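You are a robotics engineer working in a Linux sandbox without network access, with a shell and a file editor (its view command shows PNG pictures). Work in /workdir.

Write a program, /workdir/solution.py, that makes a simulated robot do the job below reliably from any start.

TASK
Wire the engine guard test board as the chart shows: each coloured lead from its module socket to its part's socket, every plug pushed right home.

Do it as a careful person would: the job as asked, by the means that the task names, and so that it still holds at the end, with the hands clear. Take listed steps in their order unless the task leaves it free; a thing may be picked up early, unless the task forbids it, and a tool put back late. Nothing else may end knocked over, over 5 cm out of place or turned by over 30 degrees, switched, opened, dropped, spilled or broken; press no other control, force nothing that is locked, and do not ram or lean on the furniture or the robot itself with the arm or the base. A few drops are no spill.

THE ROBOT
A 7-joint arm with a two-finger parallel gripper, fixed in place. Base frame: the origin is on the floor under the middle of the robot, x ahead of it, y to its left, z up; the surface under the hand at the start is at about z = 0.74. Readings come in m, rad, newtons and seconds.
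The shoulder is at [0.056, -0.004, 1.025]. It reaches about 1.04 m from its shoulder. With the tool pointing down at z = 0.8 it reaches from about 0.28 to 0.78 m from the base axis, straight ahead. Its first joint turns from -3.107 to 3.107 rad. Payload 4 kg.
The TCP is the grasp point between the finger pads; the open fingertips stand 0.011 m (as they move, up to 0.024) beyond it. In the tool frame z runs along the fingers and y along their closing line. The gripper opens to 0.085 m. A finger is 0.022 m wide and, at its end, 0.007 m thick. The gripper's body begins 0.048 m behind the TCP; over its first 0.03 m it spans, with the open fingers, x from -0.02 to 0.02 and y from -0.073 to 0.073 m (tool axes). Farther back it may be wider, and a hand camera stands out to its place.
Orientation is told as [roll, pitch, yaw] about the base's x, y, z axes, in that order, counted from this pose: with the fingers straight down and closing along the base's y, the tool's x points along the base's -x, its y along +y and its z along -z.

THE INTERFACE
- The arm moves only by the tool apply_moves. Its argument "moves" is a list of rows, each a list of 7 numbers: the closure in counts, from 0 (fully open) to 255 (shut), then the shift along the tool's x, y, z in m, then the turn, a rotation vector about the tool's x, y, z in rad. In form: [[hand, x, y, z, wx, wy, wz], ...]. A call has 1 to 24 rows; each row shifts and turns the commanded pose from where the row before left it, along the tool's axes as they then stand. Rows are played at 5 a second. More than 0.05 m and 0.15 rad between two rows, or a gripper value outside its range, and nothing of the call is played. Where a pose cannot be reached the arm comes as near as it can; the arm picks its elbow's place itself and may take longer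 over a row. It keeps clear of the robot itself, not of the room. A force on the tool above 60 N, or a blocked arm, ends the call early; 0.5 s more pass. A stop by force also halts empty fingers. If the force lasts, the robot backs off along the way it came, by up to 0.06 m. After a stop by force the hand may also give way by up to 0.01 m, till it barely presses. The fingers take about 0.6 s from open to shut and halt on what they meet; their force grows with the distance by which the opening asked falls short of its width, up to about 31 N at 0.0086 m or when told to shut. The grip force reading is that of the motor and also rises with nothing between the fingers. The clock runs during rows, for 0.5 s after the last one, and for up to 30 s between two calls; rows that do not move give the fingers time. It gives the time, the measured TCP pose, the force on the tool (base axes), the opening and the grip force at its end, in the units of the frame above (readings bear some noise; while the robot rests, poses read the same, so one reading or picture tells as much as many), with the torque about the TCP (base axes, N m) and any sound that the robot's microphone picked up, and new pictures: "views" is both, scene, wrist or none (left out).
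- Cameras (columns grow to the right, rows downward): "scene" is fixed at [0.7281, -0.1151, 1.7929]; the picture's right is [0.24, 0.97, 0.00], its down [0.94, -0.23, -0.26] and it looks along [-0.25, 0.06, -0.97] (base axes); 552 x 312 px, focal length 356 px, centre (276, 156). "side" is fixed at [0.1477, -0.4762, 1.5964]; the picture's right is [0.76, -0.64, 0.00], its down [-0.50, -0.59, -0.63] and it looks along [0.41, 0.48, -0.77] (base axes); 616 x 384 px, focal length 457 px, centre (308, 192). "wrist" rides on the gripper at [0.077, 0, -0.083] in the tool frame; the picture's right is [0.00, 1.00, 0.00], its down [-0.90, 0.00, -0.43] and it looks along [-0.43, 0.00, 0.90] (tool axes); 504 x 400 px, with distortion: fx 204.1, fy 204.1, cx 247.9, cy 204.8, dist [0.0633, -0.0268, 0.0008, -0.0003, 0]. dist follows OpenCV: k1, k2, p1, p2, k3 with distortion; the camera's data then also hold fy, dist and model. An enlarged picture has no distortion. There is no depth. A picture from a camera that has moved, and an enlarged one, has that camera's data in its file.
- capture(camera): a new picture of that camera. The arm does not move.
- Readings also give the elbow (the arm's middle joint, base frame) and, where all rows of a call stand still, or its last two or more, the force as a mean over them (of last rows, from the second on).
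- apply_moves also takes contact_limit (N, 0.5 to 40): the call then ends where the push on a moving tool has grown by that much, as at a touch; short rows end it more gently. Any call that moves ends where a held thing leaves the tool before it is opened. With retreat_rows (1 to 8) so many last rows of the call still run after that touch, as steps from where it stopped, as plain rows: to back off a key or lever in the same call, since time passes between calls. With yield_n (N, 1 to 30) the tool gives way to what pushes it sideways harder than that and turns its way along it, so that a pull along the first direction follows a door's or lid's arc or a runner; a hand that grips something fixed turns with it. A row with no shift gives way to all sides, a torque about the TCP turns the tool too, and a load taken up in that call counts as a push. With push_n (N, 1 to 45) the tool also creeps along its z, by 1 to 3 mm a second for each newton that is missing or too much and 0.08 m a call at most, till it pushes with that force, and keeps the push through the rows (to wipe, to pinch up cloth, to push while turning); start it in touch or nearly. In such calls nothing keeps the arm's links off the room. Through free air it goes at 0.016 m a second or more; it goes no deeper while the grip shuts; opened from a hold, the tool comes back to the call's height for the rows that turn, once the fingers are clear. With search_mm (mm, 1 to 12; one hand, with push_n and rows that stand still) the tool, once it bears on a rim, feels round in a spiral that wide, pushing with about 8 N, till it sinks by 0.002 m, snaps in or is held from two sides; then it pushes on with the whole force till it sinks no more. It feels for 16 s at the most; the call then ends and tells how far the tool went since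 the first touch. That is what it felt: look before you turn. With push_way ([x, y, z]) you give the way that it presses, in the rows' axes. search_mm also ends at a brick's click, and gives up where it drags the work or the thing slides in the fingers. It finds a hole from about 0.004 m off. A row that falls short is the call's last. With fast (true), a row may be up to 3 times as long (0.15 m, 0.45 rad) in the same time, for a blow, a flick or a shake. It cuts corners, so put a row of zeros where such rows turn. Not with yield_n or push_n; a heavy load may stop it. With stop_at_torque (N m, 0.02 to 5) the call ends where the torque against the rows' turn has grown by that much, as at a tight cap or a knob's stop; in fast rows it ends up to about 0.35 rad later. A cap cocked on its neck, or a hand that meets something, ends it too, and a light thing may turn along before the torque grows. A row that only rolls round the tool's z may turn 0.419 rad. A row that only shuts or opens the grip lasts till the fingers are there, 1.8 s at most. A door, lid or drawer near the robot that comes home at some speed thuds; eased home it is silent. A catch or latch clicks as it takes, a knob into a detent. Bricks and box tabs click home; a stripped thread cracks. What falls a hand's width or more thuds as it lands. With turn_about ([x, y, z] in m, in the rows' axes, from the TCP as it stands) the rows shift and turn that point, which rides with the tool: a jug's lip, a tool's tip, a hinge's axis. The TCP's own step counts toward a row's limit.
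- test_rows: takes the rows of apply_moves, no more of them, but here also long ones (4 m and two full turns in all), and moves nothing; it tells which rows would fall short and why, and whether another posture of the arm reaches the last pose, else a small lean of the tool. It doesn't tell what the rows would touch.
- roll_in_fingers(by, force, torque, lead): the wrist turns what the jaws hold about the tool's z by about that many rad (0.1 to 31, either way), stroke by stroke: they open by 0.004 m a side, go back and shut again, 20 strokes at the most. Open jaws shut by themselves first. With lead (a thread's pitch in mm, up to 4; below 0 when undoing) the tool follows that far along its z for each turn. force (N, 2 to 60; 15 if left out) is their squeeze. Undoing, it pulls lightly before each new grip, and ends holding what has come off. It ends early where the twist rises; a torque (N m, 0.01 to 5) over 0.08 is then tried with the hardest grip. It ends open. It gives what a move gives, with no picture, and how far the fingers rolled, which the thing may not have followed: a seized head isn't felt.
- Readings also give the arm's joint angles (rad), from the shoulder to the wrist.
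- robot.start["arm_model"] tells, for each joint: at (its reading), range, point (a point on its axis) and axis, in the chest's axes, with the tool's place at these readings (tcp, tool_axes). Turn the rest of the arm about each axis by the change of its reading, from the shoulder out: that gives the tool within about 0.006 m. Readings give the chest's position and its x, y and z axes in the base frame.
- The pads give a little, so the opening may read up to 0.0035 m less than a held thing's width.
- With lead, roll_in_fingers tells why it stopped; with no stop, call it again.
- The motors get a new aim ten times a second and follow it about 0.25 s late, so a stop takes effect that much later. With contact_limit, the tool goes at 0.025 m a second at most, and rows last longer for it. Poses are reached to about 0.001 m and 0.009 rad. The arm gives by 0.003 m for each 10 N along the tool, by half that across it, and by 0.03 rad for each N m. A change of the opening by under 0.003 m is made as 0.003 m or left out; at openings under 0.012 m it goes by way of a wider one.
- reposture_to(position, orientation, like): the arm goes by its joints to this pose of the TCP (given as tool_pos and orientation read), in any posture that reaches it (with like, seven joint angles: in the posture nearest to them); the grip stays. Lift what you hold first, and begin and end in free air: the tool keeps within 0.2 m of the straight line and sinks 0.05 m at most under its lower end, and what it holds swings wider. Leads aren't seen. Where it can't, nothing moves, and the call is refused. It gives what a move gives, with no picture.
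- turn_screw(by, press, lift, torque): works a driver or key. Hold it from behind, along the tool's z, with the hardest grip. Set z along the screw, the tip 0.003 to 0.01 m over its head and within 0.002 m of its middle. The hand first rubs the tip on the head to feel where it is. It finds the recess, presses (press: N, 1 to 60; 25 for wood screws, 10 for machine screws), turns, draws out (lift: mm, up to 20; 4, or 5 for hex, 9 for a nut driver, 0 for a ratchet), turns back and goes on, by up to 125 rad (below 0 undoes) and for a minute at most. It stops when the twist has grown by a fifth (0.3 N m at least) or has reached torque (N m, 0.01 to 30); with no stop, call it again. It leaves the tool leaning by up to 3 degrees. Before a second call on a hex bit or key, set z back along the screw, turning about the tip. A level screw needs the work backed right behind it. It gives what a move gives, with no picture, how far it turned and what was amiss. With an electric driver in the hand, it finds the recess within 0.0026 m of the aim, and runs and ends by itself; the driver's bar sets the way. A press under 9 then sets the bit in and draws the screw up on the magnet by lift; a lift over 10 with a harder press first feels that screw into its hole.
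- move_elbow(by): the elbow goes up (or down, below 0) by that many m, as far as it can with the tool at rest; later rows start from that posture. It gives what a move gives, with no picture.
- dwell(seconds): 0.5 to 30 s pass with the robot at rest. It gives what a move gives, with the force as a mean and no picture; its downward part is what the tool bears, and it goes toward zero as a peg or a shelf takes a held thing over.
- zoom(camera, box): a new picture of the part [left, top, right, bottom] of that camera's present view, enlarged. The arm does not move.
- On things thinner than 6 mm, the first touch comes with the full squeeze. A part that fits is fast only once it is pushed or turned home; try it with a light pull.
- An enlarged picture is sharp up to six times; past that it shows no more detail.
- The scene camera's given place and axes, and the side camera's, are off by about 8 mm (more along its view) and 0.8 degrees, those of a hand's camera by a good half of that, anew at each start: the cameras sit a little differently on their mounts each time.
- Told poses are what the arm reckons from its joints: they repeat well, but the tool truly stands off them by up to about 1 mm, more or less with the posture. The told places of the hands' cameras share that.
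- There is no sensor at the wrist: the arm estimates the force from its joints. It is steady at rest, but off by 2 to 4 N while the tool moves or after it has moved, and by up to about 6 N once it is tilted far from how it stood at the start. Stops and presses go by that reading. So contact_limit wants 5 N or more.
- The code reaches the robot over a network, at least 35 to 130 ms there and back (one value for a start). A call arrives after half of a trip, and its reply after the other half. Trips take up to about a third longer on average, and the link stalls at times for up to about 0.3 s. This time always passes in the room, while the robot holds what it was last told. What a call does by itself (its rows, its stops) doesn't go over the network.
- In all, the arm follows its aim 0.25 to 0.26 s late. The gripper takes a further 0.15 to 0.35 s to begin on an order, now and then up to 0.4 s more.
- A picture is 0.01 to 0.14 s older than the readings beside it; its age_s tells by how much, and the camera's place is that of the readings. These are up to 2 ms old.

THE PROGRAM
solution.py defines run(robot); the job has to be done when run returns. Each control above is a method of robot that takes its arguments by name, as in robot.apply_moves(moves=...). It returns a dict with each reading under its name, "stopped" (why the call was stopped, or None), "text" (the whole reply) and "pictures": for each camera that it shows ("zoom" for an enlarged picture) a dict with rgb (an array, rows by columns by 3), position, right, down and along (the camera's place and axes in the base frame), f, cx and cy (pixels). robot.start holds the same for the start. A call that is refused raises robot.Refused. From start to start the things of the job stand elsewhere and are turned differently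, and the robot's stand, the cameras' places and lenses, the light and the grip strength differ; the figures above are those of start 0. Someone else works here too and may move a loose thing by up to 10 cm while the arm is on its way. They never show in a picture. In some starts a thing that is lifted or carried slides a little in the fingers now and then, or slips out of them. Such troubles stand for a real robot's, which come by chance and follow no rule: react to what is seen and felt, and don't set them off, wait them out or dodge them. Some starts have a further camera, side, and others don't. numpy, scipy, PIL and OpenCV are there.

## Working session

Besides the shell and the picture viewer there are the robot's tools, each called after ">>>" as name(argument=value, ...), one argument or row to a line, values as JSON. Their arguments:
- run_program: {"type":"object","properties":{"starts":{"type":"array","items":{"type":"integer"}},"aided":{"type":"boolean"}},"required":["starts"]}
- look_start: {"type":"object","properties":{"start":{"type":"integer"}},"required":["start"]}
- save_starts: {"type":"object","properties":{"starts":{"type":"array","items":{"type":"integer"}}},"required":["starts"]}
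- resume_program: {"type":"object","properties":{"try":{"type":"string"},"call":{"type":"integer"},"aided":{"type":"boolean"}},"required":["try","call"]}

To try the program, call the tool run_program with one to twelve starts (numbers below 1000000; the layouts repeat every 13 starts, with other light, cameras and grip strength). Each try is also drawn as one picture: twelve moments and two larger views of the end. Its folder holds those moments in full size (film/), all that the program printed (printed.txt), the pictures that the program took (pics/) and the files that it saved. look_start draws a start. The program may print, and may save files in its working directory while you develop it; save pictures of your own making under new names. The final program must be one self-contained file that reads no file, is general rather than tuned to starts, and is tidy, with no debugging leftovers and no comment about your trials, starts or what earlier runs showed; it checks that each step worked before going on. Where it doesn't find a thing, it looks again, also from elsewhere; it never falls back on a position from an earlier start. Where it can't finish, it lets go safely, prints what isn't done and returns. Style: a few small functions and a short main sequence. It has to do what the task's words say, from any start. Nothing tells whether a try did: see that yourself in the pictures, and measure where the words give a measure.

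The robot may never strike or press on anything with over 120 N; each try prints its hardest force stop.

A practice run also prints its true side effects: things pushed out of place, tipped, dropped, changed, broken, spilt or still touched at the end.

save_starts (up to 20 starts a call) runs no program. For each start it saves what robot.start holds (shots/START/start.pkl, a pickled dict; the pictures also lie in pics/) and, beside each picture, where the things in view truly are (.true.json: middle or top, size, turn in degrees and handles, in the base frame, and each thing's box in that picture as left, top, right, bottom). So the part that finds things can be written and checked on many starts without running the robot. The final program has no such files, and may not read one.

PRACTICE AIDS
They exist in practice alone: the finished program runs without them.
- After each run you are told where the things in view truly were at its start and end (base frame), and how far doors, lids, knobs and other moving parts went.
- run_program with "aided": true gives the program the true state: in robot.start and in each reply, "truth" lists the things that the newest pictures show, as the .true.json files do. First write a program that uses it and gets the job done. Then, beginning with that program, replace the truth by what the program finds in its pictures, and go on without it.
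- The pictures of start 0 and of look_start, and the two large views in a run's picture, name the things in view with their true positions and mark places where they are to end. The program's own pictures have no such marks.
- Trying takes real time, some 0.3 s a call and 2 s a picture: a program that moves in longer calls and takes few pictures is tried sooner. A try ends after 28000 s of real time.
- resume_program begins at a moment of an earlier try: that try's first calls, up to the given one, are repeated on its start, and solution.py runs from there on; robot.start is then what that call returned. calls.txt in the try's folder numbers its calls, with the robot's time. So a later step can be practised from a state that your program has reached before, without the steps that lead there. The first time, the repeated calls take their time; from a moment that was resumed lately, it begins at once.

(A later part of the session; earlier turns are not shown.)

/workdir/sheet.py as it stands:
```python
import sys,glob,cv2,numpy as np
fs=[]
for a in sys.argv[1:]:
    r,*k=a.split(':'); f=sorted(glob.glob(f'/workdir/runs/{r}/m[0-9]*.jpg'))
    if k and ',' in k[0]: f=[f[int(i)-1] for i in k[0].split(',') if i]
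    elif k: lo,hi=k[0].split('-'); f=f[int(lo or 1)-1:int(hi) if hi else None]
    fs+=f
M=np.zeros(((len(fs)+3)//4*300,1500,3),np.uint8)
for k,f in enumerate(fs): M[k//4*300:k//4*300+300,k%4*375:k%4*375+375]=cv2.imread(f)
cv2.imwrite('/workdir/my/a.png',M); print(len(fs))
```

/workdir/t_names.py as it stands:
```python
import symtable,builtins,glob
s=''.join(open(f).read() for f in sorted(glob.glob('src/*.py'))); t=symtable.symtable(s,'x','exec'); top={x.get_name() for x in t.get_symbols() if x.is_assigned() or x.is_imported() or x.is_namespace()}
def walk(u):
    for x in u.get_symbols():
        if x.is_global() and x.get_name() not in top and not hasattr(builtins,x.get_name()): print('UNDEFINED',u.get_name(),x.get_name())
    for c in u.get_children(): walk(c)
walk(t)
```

View /workdir/my/b.png

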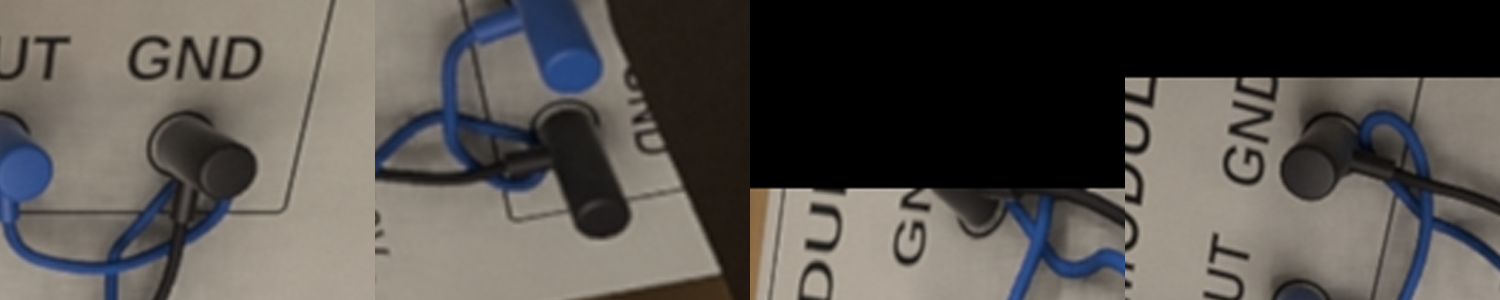

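View /workdir/my/a.png

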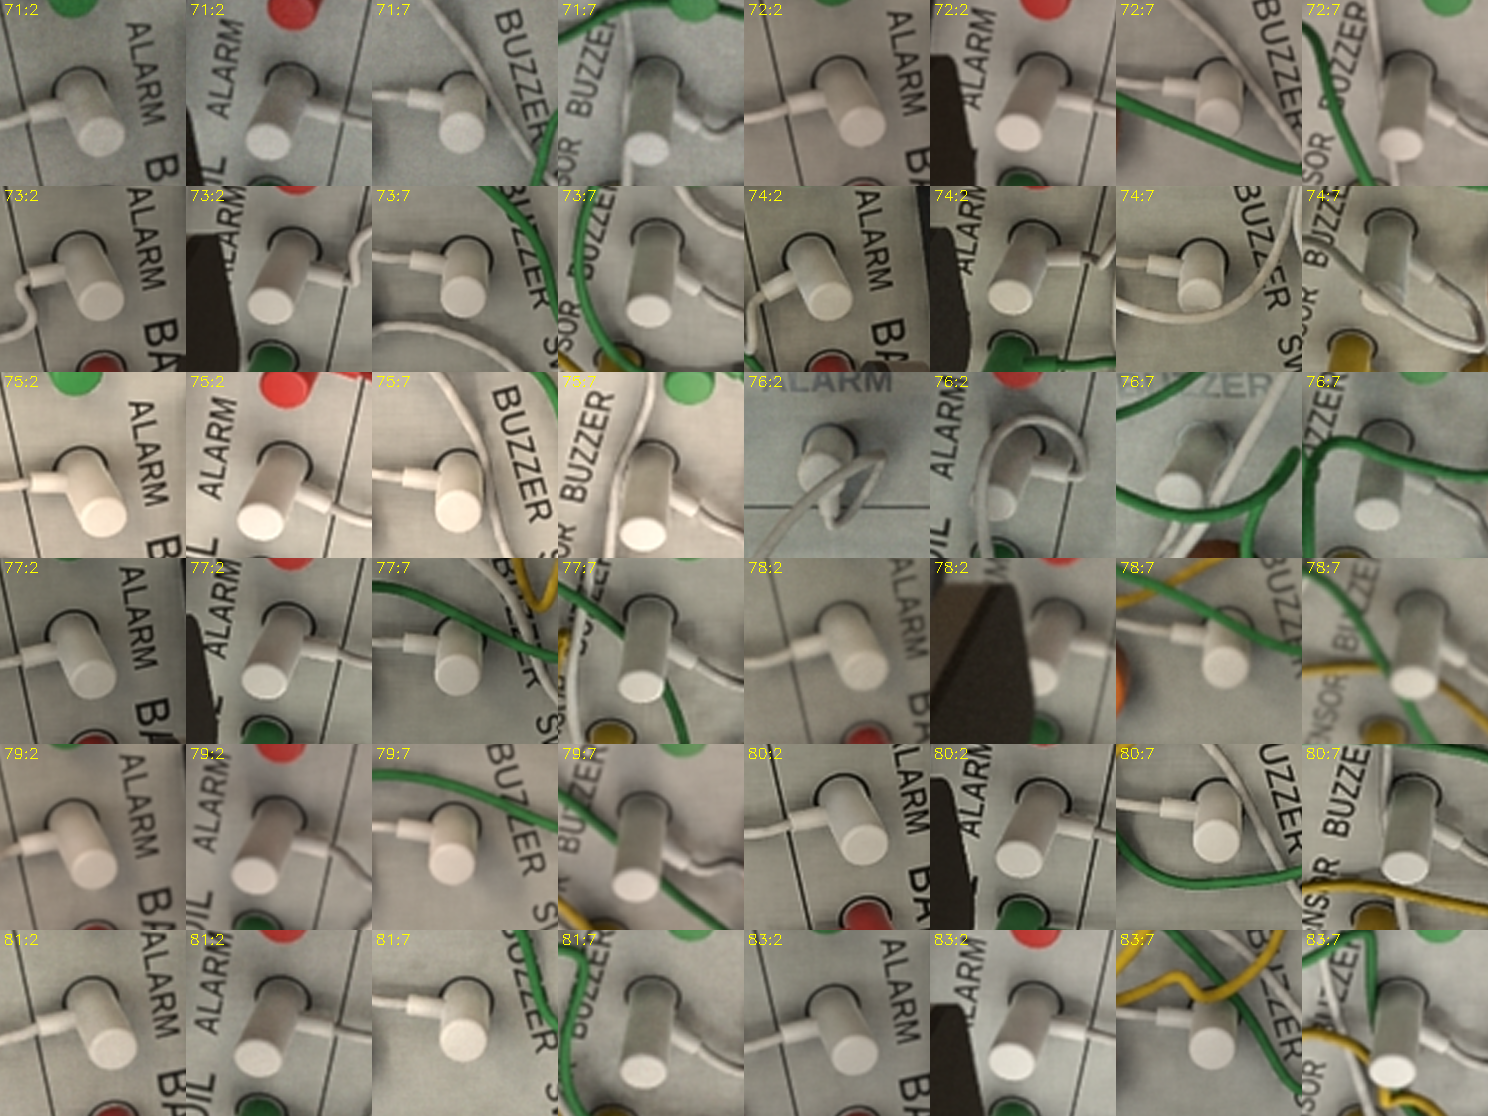

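```bash
cd /workdir && export OMP_NUM_THREADS=1; for s in 72 83; do echo --$s; awk '/== socket 0/{p=1} p' runs/031_start$s/log.txt | grep -E "examine yel|curl|plan |press 0|pinched|laid|carry False" | cut -c1-170; done; python sheet.py 031_start83:36-59
```

```text
--72
[1921]   examine yellow -309,215,-19 4 -306,206,-23 tilt90 pin-78 slv-168/24
[1930]   plan insert  cost-8 at -313,241,-8 lean56 spin-78 slant34 open0.03 sleeve-180
[2011]   press 0 False 19.9/3/1 2.1/16/3 2.1/19/3 2.0/23/2 1.6/25/1 1.5/28/1 20.2/2/1 2.4/11/0
[2031]   examine yellow 15,115,14 4 15,115,2 tilt0 pin113 slv178/0 standing
[2037]   curl 1.0
[2037]   plan insert  cost-16 at 16,116,39 lean0 spin-127 slant0 open0.03 sleeve47
[2118]   press 0 False 19.4/2/1 2.1/16/2 2.0/20/2 2.0/23/1 1.4/25/2 20.2/4/2 2.8/12/2
[2233]   examine yellow 15,115,14 4 15,115,3 tilt0 pin42 slv43/0 standing
[2238]   curl 1.0
[2238]   plan lay  cost-16 at 14,115,40 lean0 spin-18 slant0 open0.03 
[2281]   laid at 63,332,10 pin 100 slv 170
[2281]   pinched None
[2401]   examine yellow 46,345,-20 4 51,348,-22 tilt63 pin59 slv142/14
[2407]   plan insert  cost-13 at 36,323,0 lean45 spin59 slant18 open0.03 sleeve-180
[2488]   press 0 False 19.4/3/1 2.3/16/3 2.3/20/4 2.3/23/5 1.9/27/4 19.5/2/1 2.2/12/3
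[2508]   examine yellow 15,115,14 4 15,115,2 tilt0 pin65 slv180/0 standing
[2513]   curl 1.0
[2513]   plan insert  cost-15 at 15,117,39 lean0 spin-100 slant0 open0.03 sleeve49
[2603]   press 0 False 19.8/4/2 3.4/18/4 3.3/22/5 3.3/25/5 2.7/29/2 20.4/3/2 3.0/15/4
[2719]   examine yellow 15,115,14 4 15,115,3 tilt0 pin34 slv48/0 standing
[2725]   curl 1.0
[2725]   plan lay  cost-14 at 12,114,40 lean18 spin19 slant-18 open0.03 
[2768]   laid at 85,318,8 pin -30 slv -166
[2768]   pinched None
[2793]   examine yellow 88,285,-19 4 93,277,-24 tilt90 pin-69 slv-159/-12
[2799]   plan insert  cost-9 at 83,303,-4 lean35 spin111 slant-55 open0.03 sleeve-180
[2881]   press 0 False 19.8/3/2 4.2/18/1 4.1/22/1 4.1/24/2 3.7/28/2 3.5/31/2 3.4/34/1 3.2/38/3 3.1/41/3 2.8/44/1 20.1/2/2 1.9/12/3
[2902]   examine yellow 15,115,14 4 15,115,2 tilt0 pin140 slv176/0 standing
[2907]   curl 1.0
[2907]   plan insert  cost-14 at 16,120,39 lean0 spin-100 slant0 open0.03 sleeve45
[2988]   press 0 False 20.2/3/2 1.8/17/2 1.8/20/2 1.7/24/2 1.7/27/2 20.0/3/2 1.8/13/3
[3027]   plan insert  cost-8 at -311,57,-5 lean44 spin-14 slant-45 open0.03 sleeve-180
[3121]   examine yellow 15,115,14 4 15,115,2 tilt0 pin-1 slv45/0 standing
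[3127]   curl 1.0
[3127]   plan lay  cost-11 at 15,118,39 lean0 spin-91 slant0 open0.03 
[3164]   carry False 0.0137 68,292,106
[3167]   pinched None
[3173]   laid at 69,296,24 pin 93 slv -155
[3196]   examine yellow 57,279,-19 4 62,270,-24 tilt90 pin-75 slv-165/73
[3201]   plan insert  cost-5 at 53,303,-4 lean35 spin105 slant-55 open0.03 sleeve-180
[3280]   press 0 False 20.4/4/1 2.0/17/2 1.9/20/3 1.5/23/3 1.4/26/2 20.2/2/0 1.9/13/2
[3306]   examine yellow 15,115,14 4 15,115,1 tilt0 pin-118 slv156/0 standing
[3311]   curl 1.0
[3311]   plan insert  cost-15 at 16,117,38 lean0 spin-133 slant0 open0.03 sleeve25
[3406]   press 0 False 20.1/3/2 3.3/19/6 3.3/23/5 2.4/25/4 3.2/29/4 3.2/32/5 2.2/34/4 19.8/2/1 3.0/13/3
[3530]   examine yellow 15,115,14 4 15,115,3 tilt0 pin77 slv51/0 standing
[3536]   curl 1.0
[3536]   plan lay  cost-16 at 14,116,40 lean0 spin122 slant0 open0.03 
[3584]   laid at 87,341,11 pin -40 slv -118
[3584]   pinched None
[3606]   examine yellow 73,308,-20 4 78,311,-24 tilt73 pin13 slv-68/26
[3611]   plan insert  cost-14 at 46,303,-4 lean28 spin13 slant45 open0.03 sleeve-180
[3680]   press 0 True 19.5/4/1 -0.0/13/3 -0.1/17/3 -0.1/20/4 -0.1/25/6 -0.2/28/5 20.0/3/2 -0.3/9/1
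[3689]   press 0 True 19.7/3/2 -0.3/8/1
--83
[2126]   examine yellow -287,241,-19 4 -288,231,-24 tilt90 pin-99 slv171/66
[2131]   plan insert  cost-5 at -282,269,-7 lean56 spin-99 slant34 open0.03 sleeve-163
[2216]   press 0 False 20.5/1/3 1.7/10/3 1.7/13/1 1.7/14/1 1.7/18/1 0.2/19/1 1.0/22/1 1.0/23/3 20.5/-2/0 2.1/8/3
[2236]   examine yellow 15,115,14 4 15,115,2 tilt0 pin-140 slv-162/0 standing
[2241]   curl 1.0
[2241]   plan insert  cost-15 at 14,120,39 lean0 spin-80 slant0 open0.03 sleeve67
[2325]   press 0 False 19.5/1/1 2.0/10/1 2.0/12/2 2.0/16/2 1.4/17/2 1.5/19/3 1.5/22/4 1.5/24/2 20.5/-1/2 2.3/6/3
[2438]   examine yellow 15,115,14 4 15,115,3 tilt0 pin-147 slv66/0 standing
[2443]   curl 1.0
[2443]   plan lay  cost-15 at 15,115,40 lean0 spin-147 slant0 open0.03 
[2490]   laid at 63,347,10 pin 10 slv -125
[2490]   pinched None
[2603]   examine yellow 81,331,-20 4 89,331,-24 tilt91 pin-26 slv-116/-12
[2609]   plan insert  cost-8 at 61,345,-8 lean57 spin-26 slant34 open0.03 sleeve163
[2689]   press 0 False 20.3/-2/1 2.3/9/1 2.3/12/2 2.2/15/2 1.2/16/2 1.2/20/2 1.2/22/3 20.0/-1/1 2.5/8/1
[2706]   examine yellow 15,115,14 4 15,115,3 tilt0 pin-153 slv163/0 standing
[2712]   curl 1.0
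[2712]   plan insert  cost-14 at 15,115,40 lean0 spin-153 slant0 open0.03 sleeve32
[2796]   press 0 False 20.0/0/1 2.3/8/0 2.3/12/2 2.3/14/2 1.2/17/1 1.2/20/0 1.2/24/2 20.0/-1/1 2.7/7/3
[2906]   examine yellow 15,115,14 4 15,115,3 tilt0 pin100 slv30/0 standing
[2912]   curl 1.0
[2912]   plan lay  cost-16 at 14,114,40 lean0 spin25 slant0 open0.03 
[2956]   laid at -212,-84,10 pin 50 slv 57
[2956]   pinched None
[3073]   examine yellow -188,-39,-19 4 -189,-30,-24 tilt90 pin100 slv10/-13
[3080]   plan lay  cost-5 at -191,-52,-3 lean15 spin-80 slant-90 open0.021 
[3107]   laid at -235,-36,7 pin 130 slv 40
[3130]   examine yellow -230,-7,-19 4 -231,3,-24 tilt89 pin97 slv7/-11
[3137]   plan insert  cost-9 at -227,-26,-6 lean44 spin-83 slant-45 open0.03 sleeve163
[3212]   press 0 True 19.0/0/1 -0.4/8/1 -0.4/11/1 -0.4/14/1 -0.4/17/2 -0.4/20/2 -0.4/23/4 19.7/-2/2 -0.6/7/1
[3245]   plan lay  cost-14 at -329,34,-6 lean1 spin-1 slant90 open0.03 
[3272]   laid at -303,82,-2 pin 70 slv -20
[3307]   plan lay  cost-14 at -290,97,-4 lean20 spin-7 slant110 open0.03 
[3334]   laid at -282,152,0 pin -40 slv -130
[3365]   plan insert  cost-9 at -293,161,-6 lean45 spin139 slant-45 open0.03 sleeve163
[3455]   press 0 True 19.9/1/1 -0.5/5/2
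21
```

View /workdir/my/a.png

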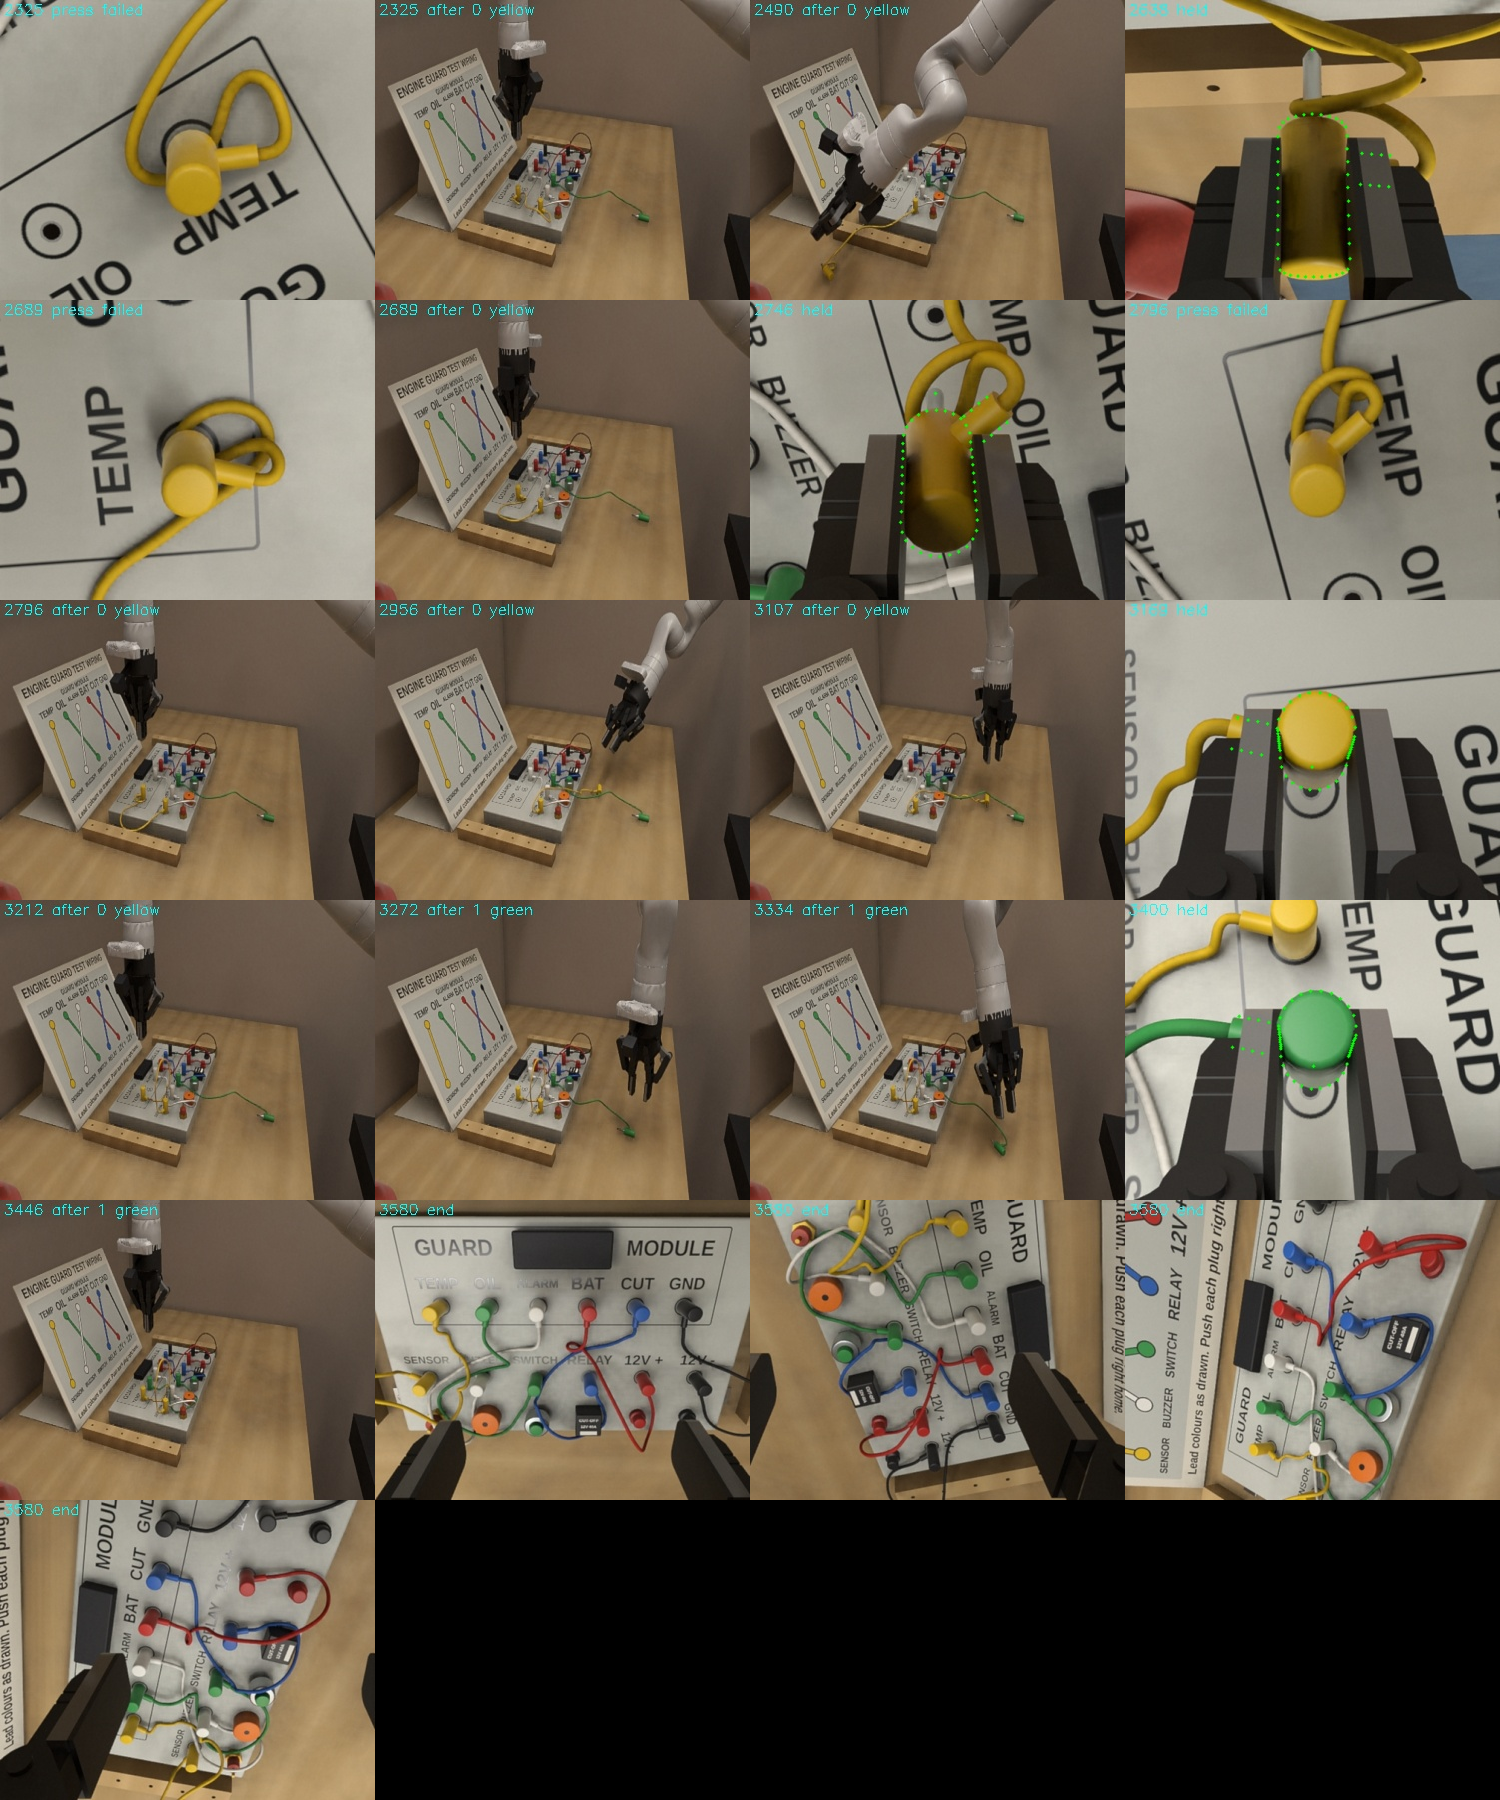

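```bash
cd /workdir && cat src/*.py > solution.py && python t_names.py && grep -n -E "open\(|pickle|print\(|truth|say\(" solution.py; md5sum solution.py
```

```text
1395:        print("Not done: the board or its chart could not be made out, so nothing is wired.")
1402:            print(f"Not done: the {colour} lead isn't home in its {row} socket.")
ca7151fcdb65abda0cda301847210cc5  solution.py
```

>>> run_program(
  starts=[84,85,86,87,88,89,90,91,92,93,94,95],
)

```text
start 84: the program ran to its end; ended at 3064 s after 1685 calls; force stops 0; side effects: none; picture: runs/032_start84/film.png
truly, at the start (base frame, m): green test lead middle [0.398, -0.063, 0.748]; green test plug middle [0.331, -0.011, 0.746], turned -94.0 degrees; green test plug middle [0.404, 0.026, 0.747], turned -74.0 degrees; black test lead middle [0.61, 0.206, 0.752]; black test plug middle [0.589, 0.127, 0.77], turned 90.0 degrees; black test plug middle [0.631, 0.127, 0.77], turned 90.0 degrees; blue test lead middle [0.694, 0.206, 0.752]; blue test plug middle [0.673, 0.127, 0.77], turned 90.0 degrees; blue test plug middle [0.715, 0.127, 0.77], turned 90.0 degrees; yellow test lead middle [0.538, -0.379, 0.759]; yellow test plug middle [0.441, -0.358, 0.747], turned 17.0 degrees; yellow test plug middle [0.552, -0.307, 0.747], turned -102.0 degrees; red test lead middle [0.628, -0.372, 0.762]; red test plug middle [0.589, -0.347, 0.77], turned -90.0 degrees; red test plug middle [0.627, -0.311, 0.746], turned 81.0 degrees; white test lead middle [0.678, -0.368, 0.76]
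truly, at the end (base frame, m): green test lead middle [0.518, -0.07, 0.788]; green test plug middle [0.545, -0.08, 0.775], turned 160.0 degrees; green test plug middle [0.62, -0.041, 0.775], turned -179.0 degrees; black test lead middle [0.53, -0.284, 0.781]; black test plug middle [0.62, -0.225, 0.775], turned 179.0 degrees; black test plug middle [0.545, -0.252, 0.775], turned -158.0 degrees; blue test lead middle [0.511, -0.173, 0.796]; blue test plug middle [0.62, -0.179, 0.775], turned -177.0 degrees; blue test plug middle [0.545, -0.14, 0.775], turned -157.0 degrees; yellow test lead middle [0.521, 0.045, 0.778]; yellow test plug middle [0.62, 0.005, 0.775], turned 177.0 degrees; yellow test plug middle [0.545, 0.032, 0.775], turned 158.0 degrees; red test lead middle [0.564, -0.19, 0.793]; red test plug middle [0.545, -0.193, 0.775], turned 171.0 degrees; red test plug middle [0.62, -0.133, 0.775], turned 178.0 degrees; white test lead middle [0.519, -0.07, 0.786]

start 85: the program ran to its end; ended at 2866 s after 1524 calls; force stops 0; side effects: none; picture: runs/032_start85/film.png
truly, at the start (base frame, m): green test lead middle [0.473, 0.246, 0.749]; green test plug middle [0.445, 0.189, 0.748], turned 174.0 degrees; green test plug middle [0.547, 0.177, 0.77], turned 90.0 degrees; black test lead middle [0.61, 0.256, 0.752]; black test plug middle [0.589, 0.177, 0.77], turned 90.0 degrees; black test plug middle [0.631, 0.177, 0.77], turned 90.0 degrees; blue test lead middle [0.71, 0.205, 0.755]; blue test plug middle [0.679, 0.135, 0.75], turned -124.0 degrees; blue test plug middle [0.775, 0.222, 0.746], turned 42.0 degrees; yellow test lead middle [0.543, -0.329, 0.758]; yellow test plug middle [0.505, -0.297, 0.77], turned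 -93.0 degrees; yellow test plug middle [0.535, -0.258, 0.749], turned 130.0 degrees; red test lead middle [0.611, -0.376, 0.752]; red test plug middle [0.589, -0.297, 0.77], turned -87.0 degrees; red test plug middle [0.631, -0.297, 0.77], turned -90.0 degrees; white test lead middle [0.714, -0.374, 0.75]
truly, at the end (base frame, m): green test lead middle [0.543, 0.031, 0.797]; green test plug middle [0.62, 0.009, 0.775], turned 180.0 degrees; green test plug middle [0.545, -0.03, 0.775], turned 158.0 degrees; black test lead middle [0.512, -0.183, 0.784]; black test plug middle [0.62, -0.175, 0.775], turned 179.0 degrees; black test plug middle [0.545, -0.202, 0.775], turned -158.0 degrees; blue test lead middle [0.55, -0.129, 0.778]; blue test plug middle [0.62, -0.129, 0.775], turned -179.0 degrees; blue test plug middle [0.545, -0.09, 0.775], turned -156.0 degrees; yellow test lead middle [0.54, 0.061, 0.78]; yellow test plug middle [0.545, 0.082, 0.775], turned 159.0 degrees; yellow test plug middle [0.629, 0.059, 0.775], turned 44.0 degrees; red test lead middle [0.535, -0.113, 0.792]; red test plug middle [0.62, -0.083, 0.775], turned 180.0 degrees; red test plug middle [0.545, -0.146, 0.775], turned -157.0 degrees; white test lead middle [0.538, 0.037, 0.781]

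start 86: the program ran to its end; ended at 6092 s after 4343 calls; force stops 2, the hardest at 78 N; side effects: none; picture: runs/032_start86/film.png
truly, at the start (base frame, m): green test lead middle [0.517, 0.25, 0.749]; green test plug middle [0.445, 0.205, 0.746], turned -23.0 degrees; green test plug middle [0.547, 0.177, 0.77], turned 90.0 degrees; black test lead middle [0.61, 0.256, 0.751]; black test plug middle [0.589, 0.177, 0.77], turned 90.0 degrees; black test plug middle [0.631, 0.177, 0.77], turned 90.0 degrees; blue test lead middle [0.67, 0.203, 0.762]; blue test plug middle [0.7, 0.139, 0.746], turned 74.0 degrees; blue test plug middle [0.755, 0.241, 0.747], turned -165.0 degrees; yellow test lead middle [0.447, -0.303, 0.749]; yellow test plug middle [0.408, -0.251, 0.746], turned 108.0 degrees; yellow test plug middle [0.547, -0.297, 0.77], turned -90.0 degrees; red test lead middle [0.61, -0.376, 0.752]; red test plug middle [0.589, -0.297, 0.77], turned -90.0 degrees; red test plug middle [0.631, -0.297, 0.77], turned -90.0 degrees; white test lead middle [0.706, -0.307, 0.761]
truly, at the end (base frame, m): green test lead middle [0.538, 0.038, 0.794]; green test plug middle [0.62, 0.01, 0.775], turned 172.0 degrees; green test plug middle [0.547, -0.028, 0.775], turned 136.0 degrees; black test lead middle [0.529, -0.223, 0.786]; black test plug middle [0.62, -0.173, 0.775], turned 163.0 degrees; black test plug middle [0.545, -0.201, 0.775], turned -161.0 degrees; blue test lead middle [0.575, -0.081, 0.792]; blue test plug middle [0.548, -0.083, 0.778], turned 111.0 degrees; blue test plug middle [0.62, -0.128, 0.775], turned 177.0 degrees; yellow test lead middle [0.542, 0.121, 0.784]; yellow test plug middle [0.62,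 0.055, 0.775], turned 178.0 degrees; yellow test plug middle [0.545, 0.082, 0.775], turned 156.0 degrees; red test lead middle [0.508, -0.106, 0.782]; red test plug middle [0.545, -0.146, 0.775], turned -157.0 degrees; red test plug middle [0.62, -0.083, 0.775], turned -176.0 degrees; white test lead middle [0.514, 0.04, 0.793]
Not done: the white lead isn't home in its module socket.
Not done: the white lead isn't home in its part socket.

start 87: the program crashed; ended at 2363 s after 1368 calls; force stops 0; side effects: black test lead a is still touched; black test lead is still touched; picture: runs/032_start87/film.png
truly, at the start (base frame, m): green test lead middle [0.477, 0.113, 0.777]; green test plug middle [0.426, 0.105, 0.746], turned -83.0 degrees; green test plug middle [0.549, 0.133, 0.746], turned 108.0 degrees; black test lead middle [0.597, 0.217, 0.761]; black test plug middle [0.608, 0.142, 0.747], turned 64.0 degrees; black test plug middle [0.631, 0.177, 0.77], turned 90.0 degrees; blue test lead middle [0.735, 0.155, 0.774]; blue test plug middle [0.67, 0.138, 0.752], turned 79.0 degrees; blue test plug middle [0.748, 0.253, 0.747], turned -85.0 degrees; yellow test lead middle [0.425, -0.216, 0.744]; yellow test plug middle [0.373, -0.233, 0.746], turned -136.0 degrees; yellow test plug middle [0.408, -0.157, 0.748], turned 75.0 degrees; red test lead middle [0.61, -0.376, 0.752]; red test plug middle [0.589, -0.297, 0.77], turned -90.0 degrees; red test plug middle [0.631, -0.297, 0.77], turned -90.0 degrees; white test lead middle [0.729, -0.324, 0.766]
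truly, at the end (base frame, m): green test lead middle [0.423, -0.022, 0.771]; green test plug middle [0.306, 0.007, 0.747], turned -71.0 degrees; green test plug middle [0.546, -0.03, 0.775], turned 158.0 degrees; black test lead middle [0.524, -0.052, 0.934]; black test plug middle [0.53, -0.041, 1.01], turned -119.0 degrees; black test plug middle [0.539, -0.112, 0.792], turned 70.0 degrees; blue test lead middle [0.574, -0.142, 0.785]; blue test plug middle [0.62, -0.129, 0.775], turned -175.0 degrees; blue test plug middle [0.545, -0.088, 0.775], turned -178.0 degrees; yellow test lead middle [0.412, 0.159, 0.762]; yellow test plug middle [0.545, 0.082, 0.775], turned 158.0 degrees; yellow test plug middle [0.284, 0.191, 0.748], turned 64.0 degrees; red test lead middle [0.54, -0.132, 0.783]; red test plug middle [0.545, -0.146, 0.775], turned -160.0 degrees; red test plug middle [0.62, -0.083, 0.775], turned -179.0 degrees; white test lead middle [0.557, 0.001, 0.805]
Traceback (most recent call last):
  File "solution.py", line 1398, in run
    wire_all(arm, bench)
    ~~~~~~~~^^^^^^^^^^^^
  File "solution.py", line 1377, in wire_all
    park(arm, bench)
    ~~~~^^^^^^^^^^^^
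  File "solution.py", line 1272, in park
    if not (goals and arm.go(*goals)):
                      ~~~~~~^^^^^^^^
  File "solution.py", line 278, in go
    return self.play(path([self.aim, *goals], step) + [goals[-1]] * rest, **options)
           ~~~~~~~~~^^^^^^^^^^^^^^^^^^^^^^^^^^^^^^^^^^^^^^^^^^^^^^^^^^^^^^^^^^^^^^^^
  File "solution.py", line 268, in play
    self.reading = self.robot.apply_moves(moves=self.rows(part), **options)
                   ~~~~~~~~~~~~~~~~~~~~~~^^^^^^^^^^^^^^^^^^^^^^^^^^^^^^^^^^
Refused: row 1 steps farther than a row can; nothing moved

start 88: the program ran to its end; ended at 2251 s after 1329 calls; force stops 0; side effects: none; picture: runs/032_start88/film.png
truly, at the start (base frame, m): green test lead middle [0.587, 0.198, 0.749]; green test plug middle [0.553, 0.114, 0.747], turned 109.0 degrees; green test plug middle [0.647, 0.127, 0.77], turned 90.0 degrees; black test lead middle [0.745, 0.157, 0.762]; black test plug middle [0.689, 0.127, 0.77], turned 90.0 degrees; black test plug middle [0.743, 0.089, 0.747], turned -95.0 degrees; blue test lead middle [0.857, 0.183, 0.748]; blue test plug middle [0.773, 0.128, 0.77], turned 89.0 degrees; blue test plug middle [0.891, 0.141, 0.746], turned -38.0 degrees; yellow test lead middle [0.575, -0.416, 0.747]; yellow test plug middle [0.547, -0.382, 0.746], turned 142.0 degrees; yellow test plug middle [0.647, -0.347, 0.77], turned -90.0 degrees; red test lead middle [0.71, -0.426, 0.752]; red test plug middle [0.689, -0.347, 0.77], turned -90.0 degrees; red test plug middle [0.731, -0.347, 0.77], turned -90.0 degrees; white test lead middle [0.827, -0.413, 0.755]
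truly, at the end (base frame, m): green test lead middle [0.625, -0.021, 0.78]; green test plug middle [0.72, -0.041, 0.775], turned -178.0 degrees; green test plug middle [0.645, -0.08, 0.775], turned 159.0 degrees; black test lead middle [0.619, -0.253, 0.773]; black test plug middle [0.646, -0.252, 0.775], turned -153.0 degrees; black test plug middle [0.721, -0.222, 0.775], turned 149.0 degrees; blue test lead middle [0.622, -0.139, 0.79]; blue test plug middle [0.646, -0.14, 0.775], turned -152.0 degrees; blue test plug middle [0.72, -0.179, 0.775], turned 179.0 degrees; yellow test lead middle [0.638, 0.075, 0.779]; yellow test plug middle [0.72, 0.007, 0.775], turned 163.0 degrees; yellow test plug middle [0.645, 0.032, 0.775], turned 162.0 degrees; red test lead middle [0.633, -0.161, 0.791]; red test plug middle [0.72, -0.133, 0.775], turned 178.0 degrees; red test plug middle [0.645, -0.196, 0.775], turned -157.0 degrees; white test lead middle [0.64, -0.014, 0.781]

start 89: the program ran to its end; ended at 3142 s after 1768 calls; force stops 1, the hardest at 92 N; side effects: none; picture: runs/032_start89/film.png
truly, at the start (base frame, m): green test lead middle [0.441, 0.118, 0.756]; green test plug middle [0.381, 0.117, 0.747], turned 77.0 degrees; green test plug middle [0.402, 0.014, 0.747], turned 44.0 degrees; black test lead middle [0.644, 0.201, 0.763]; black test plug middle [0.589, 0.177, 0.77], turned 90.0 degrees; black test plug middle [0.641, 0.145, 0.747], turned -90.0 degrees; blue test lead middle [0.67, 0.278, 0.749]; blue test plug middle [0.673, 0.178, 0.77], turned 90.0 degrees; blue test plug middle [0.755, 0.257, 0.747], turned 124.0 degrees; yellow test lead middle [0.526, -0.376, 0.752]; yellow test plug middle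 [0.505, -0.297, 0.77], turned -90.0 degrees; yellow test plug middle [0.547, -0.297, 0.77], turned -90.0 degrees; red test lead middle [0.61, -0.376, 0.751]; red test plug middle [0.589, -0.297, 0.77], turned -90.0 degrees; red test plug middle [0.631, -0.297, 0.77], turned -91.0 degrees; white test lead middle [0.644, -0.295, 0.768]
truly, at the end (base frame, m): green test lead middle [0.528, 0.032, 0.784]; green test plug middle [0.62, 0.009, 0.775], turned 179.0 degrees; green test plug middle [0.545, -0.03, 0.775], turned 157.0 degrees; black test lead middle [0.516, -0.211, 0.794]; black test plug middle [0.545, -0.202, 0.775], turned -156.0 degrees; black test plug middle [0.62, -0.175, 0.775], turned -179.0 degrees; blue test lead middle [0.521, -0.144, 0.79]; blue test plug middle [0.545, -0.09, 0.775], turned -158.0 degrees; blue test plug middle [0.62, -0.129, 0.775], turned 180.0 degrees; yellow test lead middle [0.518, 0.107, 0.779]; yellow test plug middle [0.62, 0.057, 0.775], turned 163.0 degrees; yellow test plug middle [0.545, 0.082, 0.775], turned 158.0 degrees; red test lead middle [0.524, -0.123, 0.782]; red test plug middle [0.545, -0.146, 0.775], turned -156.0 degrees; red test plug middle [0.62, -0.083, 0.775], turned 179.0 degrees; white test lead middle [0.554, 0.034, 0.781]

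start 90: the program ran to its end; ended at 2334 s after 1335 calls; force stops 0; side effects: none; picture: runs/032_start90/film.png
truly, at the start (base frame, m): green test lead middle [0.38, 0.16, 0.746]; green test plug middle [0.368, 0.083, 0.747], turned 136.0 degrees; green test plug middle [0.437, 0.092, 0.747], turned 74.0 degrees; black test lead middle [0.61, 0.206, 0.752]; black test plug middle [0.589, 0.127, 0.77], turned 90.0 degrees; black test plug middle [0.631, 0.127, 0.77], turned 90.0 degrees; blue test lead middle [0.669, 0.188, 0.759]; blue test plug middle [0.665, 0.107, 0.77], turned 24.0 degrees; blue test plug middle [0.757, 0.205, 0.747], turned -180.0 degrees; yellow test lead middle [0.468, -0.295, 0.757]; yellow test plug middle [0.412, -0.247, 0.747], turned -50.0 degrees; yellow test plug middle [0.46, -0.206, 0.746], turned -64.0 degrees; red test lead middle [0.588, -0.391, 0.754]; red test plug middle [0.561, -0.303, 0.748], turned -79.0 degrees; red test plug middle [0.631, -0.347, 0.77], turned -90.0 degrees; white test lead middle [0.694, -0.425, 0.752]
truly, at the end (base frame, m): green test lead middle [0.522, -0.019, 0.79]; green test plug middle [0.545, -0.08, 0.775], turned 158.0 degrees; green test plug middle [0.62, -0.041, 0.775], turned 180.0 degrees; black test lead middle [0.531, -0.285, 0.781]; black test plug middle [0.62, -0.225, 0.775], turned -179.0 degrees; black test plug middle [0.545, -0.252, 0.775], turned -158.0 degrees; blue test lead middle [0.529, -0.196, 0.791]; blue test plug middle [0.545, -0.139, 0.775], turned -161.0 degrees; blue test plug middle [0.62, -0.179, 0.775], turned -179.0 degrees; yellow test lead middle [0.543, 0.04, 0.783]; yellow test plug middle [0.545, 0.032, 0.775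], turned 159.0 degrees; yellow test plug middle [0.62, 0.005, 0.775], turned -179.0 degrees; red test lead middle [0.516, -0.168, 0.784]; red test plug middle [0.62, -0.133, 0.775], turned 180.0 degrees; red test plug middle [0.545, -0.196, 0.775], turned -157.0 degrees; white test lead middle [0.542, -0.011, 0.784]

start 91: the program ran to its end; ended at 2205 s after 1237 calls; force stops 0; side effects: none; picture: runs/032_start91/film.png
truly, at the start (base frame, m): green test lead middle [0.416, 0.11, 0.745]; green test plug middle [0.324, 0.171, 0.747], turned 17.0 degrees; green test plug middle [0.407, 0.061, 0.746], turned -127.0 degrees; black test lead middle [0.642, 0.21, 0.761]; black test plug middle [0.589, 0.177, 0.77], turned 90.0 degrees; black test plug middle [0.632, 0.145, 0.748], turned -84.0 degrees; blue test lead middle [0.694, 0.256, 0.752]; blue test plug middle [0.673, 0.177, 0.77], turned 90.0 degrees; blue test plug middle [0.715, 0.177, 0.77], turned 90.0 degrees; yellow test lead middle [0.526, -0.376, 0.752]; yellow test plug middle [0.505, -0.297, 0.77], turned -90.0 degrees; yellow test plug middle [0.547, -0.297, 0.77], turned -90.0 degrees; red test lead middle [0.597, -0.317, 0.765]; red test plug middle [0.589, -0.268, 0.769], turned 75.0 degrees; red test plug middle [0.631, -0.297, 0.77], turned -90.0 degrees; white test lead middle [0.715, -0.365, 0.751]
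truly, at the end (base frame, m): green test lead middle [0.523, 0.035, 0.785]; green test plug middle [0.545, -0.03, 0.775], turned 158.0 degrees; green test plug middle [0.62, 0.009, 0.775], turned 179.0 degrees; black test lead middle [0.531, -0.203, 0.782]; black test plug middle [0.545, -0.202, 0.775], turned -156.0 degrees; black test plug middle [0.62, -0.173, 0.775], turned 165.0 degrees; blue test lead middle [0.519, -0.146, 0.792]; blue test plug middle [0.62, -0.128, 0.775], turned 175.0 degrees; blue test plug middle [0.546, -0.09, 0.775], turned -155.0 degrees; yellow test lead middle [0.536, 0.117, 0.786]; yellow test plug middle [0.62, 0.055, 0.775], turned 180.0 degrees; yellow test plug middle [0.545, 0.082, 0.775], turned 157.0 degrees; red test lead middle [0.529, -0.145, 0.787]; red test plug middle [0.62, -0.083, 0.775], turned 180.0 degrees; red test plug middle [0.545, -0.146, 0.775], turned -159.0 degrees; white test lead middle [0.538, 0.037, 0.78]

start 92: the program ran to its end; ended at 3230 s after 1922 calls; force stops 0; side effects: none; picture: runs/032_start92/film.png
truly, at the start (base frame, m): green test lead middle [0.427, 0.249, 0.751]; green test plug middle [0.371, 0.213, 0.746], turned -48.0 degrees; green test plug middle [0.436, 0.191, 0.747], turned 98.0 degrees; black test lead middle [0.59, 0.282, 0.786]; black test plug middle [0.579, 0.232, 0.746], turned 90.0 degrees; black test plug middle [0.645, 0.233, 0.747], turned 87.0 degrees; blue test lead middle [0.714, 0.366, 0.749]; blue test plug middle [0.673, 0.277, 0.77], turned 90.0 degrees; blue test plug middle [0.756, 0.309, 0.747], turned 46.0 degrees; yellow test lead middle [0.486, -0.25, 0.748]; yellow test plug middle [0.422, -0.157, 0.747], turned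 -59.0 degrees; yellow test plug middle [0.547, -0.197, 0.77], turned -90.0 degrees; red test lead middle [0.632, -0.242, 0.762]; red test plug middle [0.589, -0.197, 0.77], turned -90.0 degrees; red test plug middle [0.645, -0.161, 0.747], turned -119.0 degrees; white test lead middle [0.694, -0.275, 0.752]
truly, at the end (base frame, m): green test lead middle [0.541, 0.114, 0.779]; green test plug middle [0.62, 0.109, 0.775], turned 179.0 degrees; green test plug middle [0.545, 0.071, 0.775], turned 152.0 degrees; black test lead middle [0.534, -0.113, 0.792]; black test plug middle [0.62, -0.073, 0.775], turned 162.0 degrees; black test plug middle [0.545, -0.102, 0.775], turned -158.0 degrees; blue test lead middle [0.538, -0.057, 0.792]; blue test plug middle [0.545, 0.01, 0.775], turned -154.0 degrees; blue test plug middle [0.62, -0.03, 0.775], turned -166.0 degrees; yellow test lead middle [0.517, 0.193, 0.792]; yellow test plug middle [0.62, 0.155, 0.775], turned -180.0 degrees; yellow test plug middle [0.545, 0.182, 0.775], turned 162.0 degrees; red test lead middle [0.528, -0.051, 0.792]; red test plug middle [0.545, -0.046, 0.775], turned -161.0 degrees; red test plug middle [0.62, 0.017, 0.775], turned -179.0 degrees; white test lead middle [0.545, 0.131, 0.789]

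start 93: the program ran to its end; ended at 2492 s after 1439 calls; force stops 0; side effects: none; picture: runs/032_start93/film.png
truly, at the start (base frame, m): green test lead middle [0.537, 0.253, 0.751]; green test plug middle [0.487, 0.186, 0.746], turned -35.0 degrees; green test plug middle [0.597, 0.227, 0.77], turned 90.0 degrees; black test lead middle [0.693, 0.254, 0.758]; black test plug middle [0.639, 0.227, 0.77], turned 90.0 degrees; black test plug middle [0.67, 0.189, 0.748], turned -75.0 degrees; blue test lead middle [0.702, 0.266, 0.759]; blue test plug middle [0.709, 0.184, 0.752], turned 93.0 degrees; blue test plug middle [0.765, 0.227, 0.77], turned 90.0 degrees; yellow test lead middle [0.514, -0.285, 0.752]; yellow test plug middle [0.432, -0.301, 0.747], turned -34.0 degrees; yellow test plug middle [0.491, -0.194, 0.746], turned -106.0 degrees; red test lead middle [0.66, -0.326, 0.752]; red test plug middle [0.639, -0.247, 0.77], turned -90.0 degrees; red test plug middle [0.681, -0.247, 0.77], turned -90.0 degrees; white test lead middle [0.771, -0.306, 0.754]
truly, at the end (base frame, m): green test lead middle [0.577, 0.074, 0.783]; green test plug middle [0.67, 0.059, 0.775], turned -179.0 degrees; green test plug middle [0.595, 0.02, 0.775], turned 162.0 degrees; black test lead middle [0.567, -0.134, 0.776]; black test plug middle [0.595, -0.152, 0.775], turned -158.0 degrees; black test plug middle [0.67, -0.123, 0.775], turned 162.0 degrees; blue test lead middle [0.598, -0.081, 0.796]; blue test plug middle [0.67, -0.079, 0.775], turned 179.0 degrees; blue test plug middle [0.595, -0.04, 0.775], turned -156.0 degrees; yellow test lead middle [0.619, 0.159, 0.769]; yellow test plug middle [0.595, 0.131, 0.775],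 turned 172.0 degrees; yellow test plug middle [0.67, 0.105, 0.775], turned -180.0 degrees; red test lead middle [0.608, -0.062, 0.788]; red test plug middle [0.678, -0.037, 0.775], turned -48.0 degrees; red test plug middle [0.595, -0.096, 0.775], turned -157.0 degrees; white test lead middle [0.587, 0.087, 0.778]

start 94: the program ran to its end; ended at 3014 s after 1798 calls; force stops 0; side effects: none; picture: runs/032_start94/film.png
truly, at the start (base frame, m): green test lead middle [0.541, 0.238, 0.749]; green test plug middle [0.466, 0.188, 0.746], turned 17.0 degrees; green test plug middle [0.535, 0.159, 0.77], turned 57.0 degrees; black test lead middle [0.611, 0.197, 0.766]; black test plug middle [0.597, 0.142, 0.747], turned -94.0 degrees; black test plug middle [0.63, 0.14, 0.75], turned 105.0 degrees; blue test lead middle [0.696, 0.137, 0.787]; blue test plug middle [0.71, 0.138, 0.746], turned -71.0 degrees; blue test plug middle [0.759, 0.126, 0.746], turned 146.0 degrees; yellow test lead middle [0.524, -0.389, 0.748]; yellow test plug middle [0.451, -0.334, 0.747], turned -73.0 degrees; yellow test plug middle [0.547, -0.297, 0.77], turned -91.0 degrees; red test lead middle [0.574, -0.327, 0.761]; red test plug middle [0.564, -0.264, 0.746], turned 107.0 degrees; red test plug middle [0.631, -0.297, 0.77], turned -90.0 degrees; white test lead middle [0.687, -0.391, 0.748]
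truly, at the end (base frame, m): green test lead middle [0.52, -0.031, 0.788]; green test plug middle [0.62, 0.009, 0.775], turned 178.0 degrees; green test plug middle [0.546, -0.03, 0.775], turned 156.0 degrees; black test lead middle [0.527, -0.215, 0.774]; black test plug middle [0.62, -0.173, 0.775], turned 164.0 degrees; black test plug middle [0.545, -0.201, 0.775], turned -164.0 degrees; blue test lead middle [0.534, -0.089, 0.781]; blue test plug middle [0.62, -0.129, 0.775], turned 178.0 degrees; blue test plug middle [0.545, -0.09, 0.775], turned -154.0 degrees; yellow test lead middle [0.538, 0.042, 0.787]; yellow test plug middle [0.62, 0.055, 0.775], turned -179.0 degrees; yellow test plug middle [0.545, 0.082, 0.775], turned 163.0 degrees; red test lead middle [0.523, -0.116, 0.785]; red test plug middle [0.62, -0.085, 0.775], turned -159.0 degrees; red test plug middle [0.545, -0.146, 0.775], turned -156.0 degrees; white test lead middle [0.547, 0.04, 0.783]

start 95: the program ran to its end; ended at 2662 s after 1453 calls; force stops 0; side effects: none; picture: runs/032_start95/film.png
truly, at the start (base frame, m): green test lead middle [0.526, 0.356, 0.752]; green test plug middle [0.505, 0.277, 0.77], turned 90.0 degrees; green test plug middle [0.547, 0.277, 0.77], turned 90.0 degrees; black test lead middle [0.638, 0.324, 0.756]; black test plug middle [0.589, 0.277, 0.77], turned 90.0 degrees; black test plug middle [0.648, 0.238, 0.748], turned 73.0 degrees; blue test lead middle [0.689, 0.367, 0.749]; blue test plug middle [0.673, 0.278, 0.77], turned 90.0 degrees; blue test plug middle [0.759, 0.309, 0.747], turned 116.0 degrees; yellow test lead middle [0.526, -0.276, 0.752]; yellow test plug middle [0.505, -0.197, 0.77], turned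 -90.0 degrees; yellow test plug middle [0.547, -0.197, 0.77], turned -90.0 degrees; red test lead middle [0.61, -0.276, 0.752]; red test plug middle [0.589, -0.197, 0.77], turned -90.0 degrees; red test plug middle [0.631, -0.197, 0.77], turned -90.0 degrees; white test lead middle [0.747, -0.156, 0.782]
truly, at the end (base frame, m): green test lead middle [0.518, 0.115, 0.797]; green test plug middle [0.62, 0.109, 0.775], turned 178.0 degrees; green test plug middle [0.545, 0.07, 0.775], turned 157.0 degrees; black test lead middle [0.557, -0.115, 0.778]; black test plug middle [0.546, -0.102, 0.775], turned -155.0 degrees; black test plug middle [0.62, -0.075, 0.775], turned -179.0 degrees; blue test lead middle [0.549, -0.043, 0.776]; blue test plug middle [0.545, 0.01, 0.775], turned -157.0 degrees; blue test plug middle [0.62, -0.029, 0.775], turned 178.0 degrees; yellow test lead middle [0.534, 0.219, 0.782]; yellow test plug middle [0.62, 0.156, 0.775], turned 177.0 degrees; yellow test plug middle [0.545, 0.182, 0.775], turned 157.0 degrees; red test lead middle [0.519, -0.009, 0.788]; red test plug middle [0.545, -0.046, 0.775], turned -159.0 degrees; red test plug middle [0.62, 0.017, 0.775], turned 180.0 degrees; white test lead middle [0.526, 0.071, 0.783]
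```

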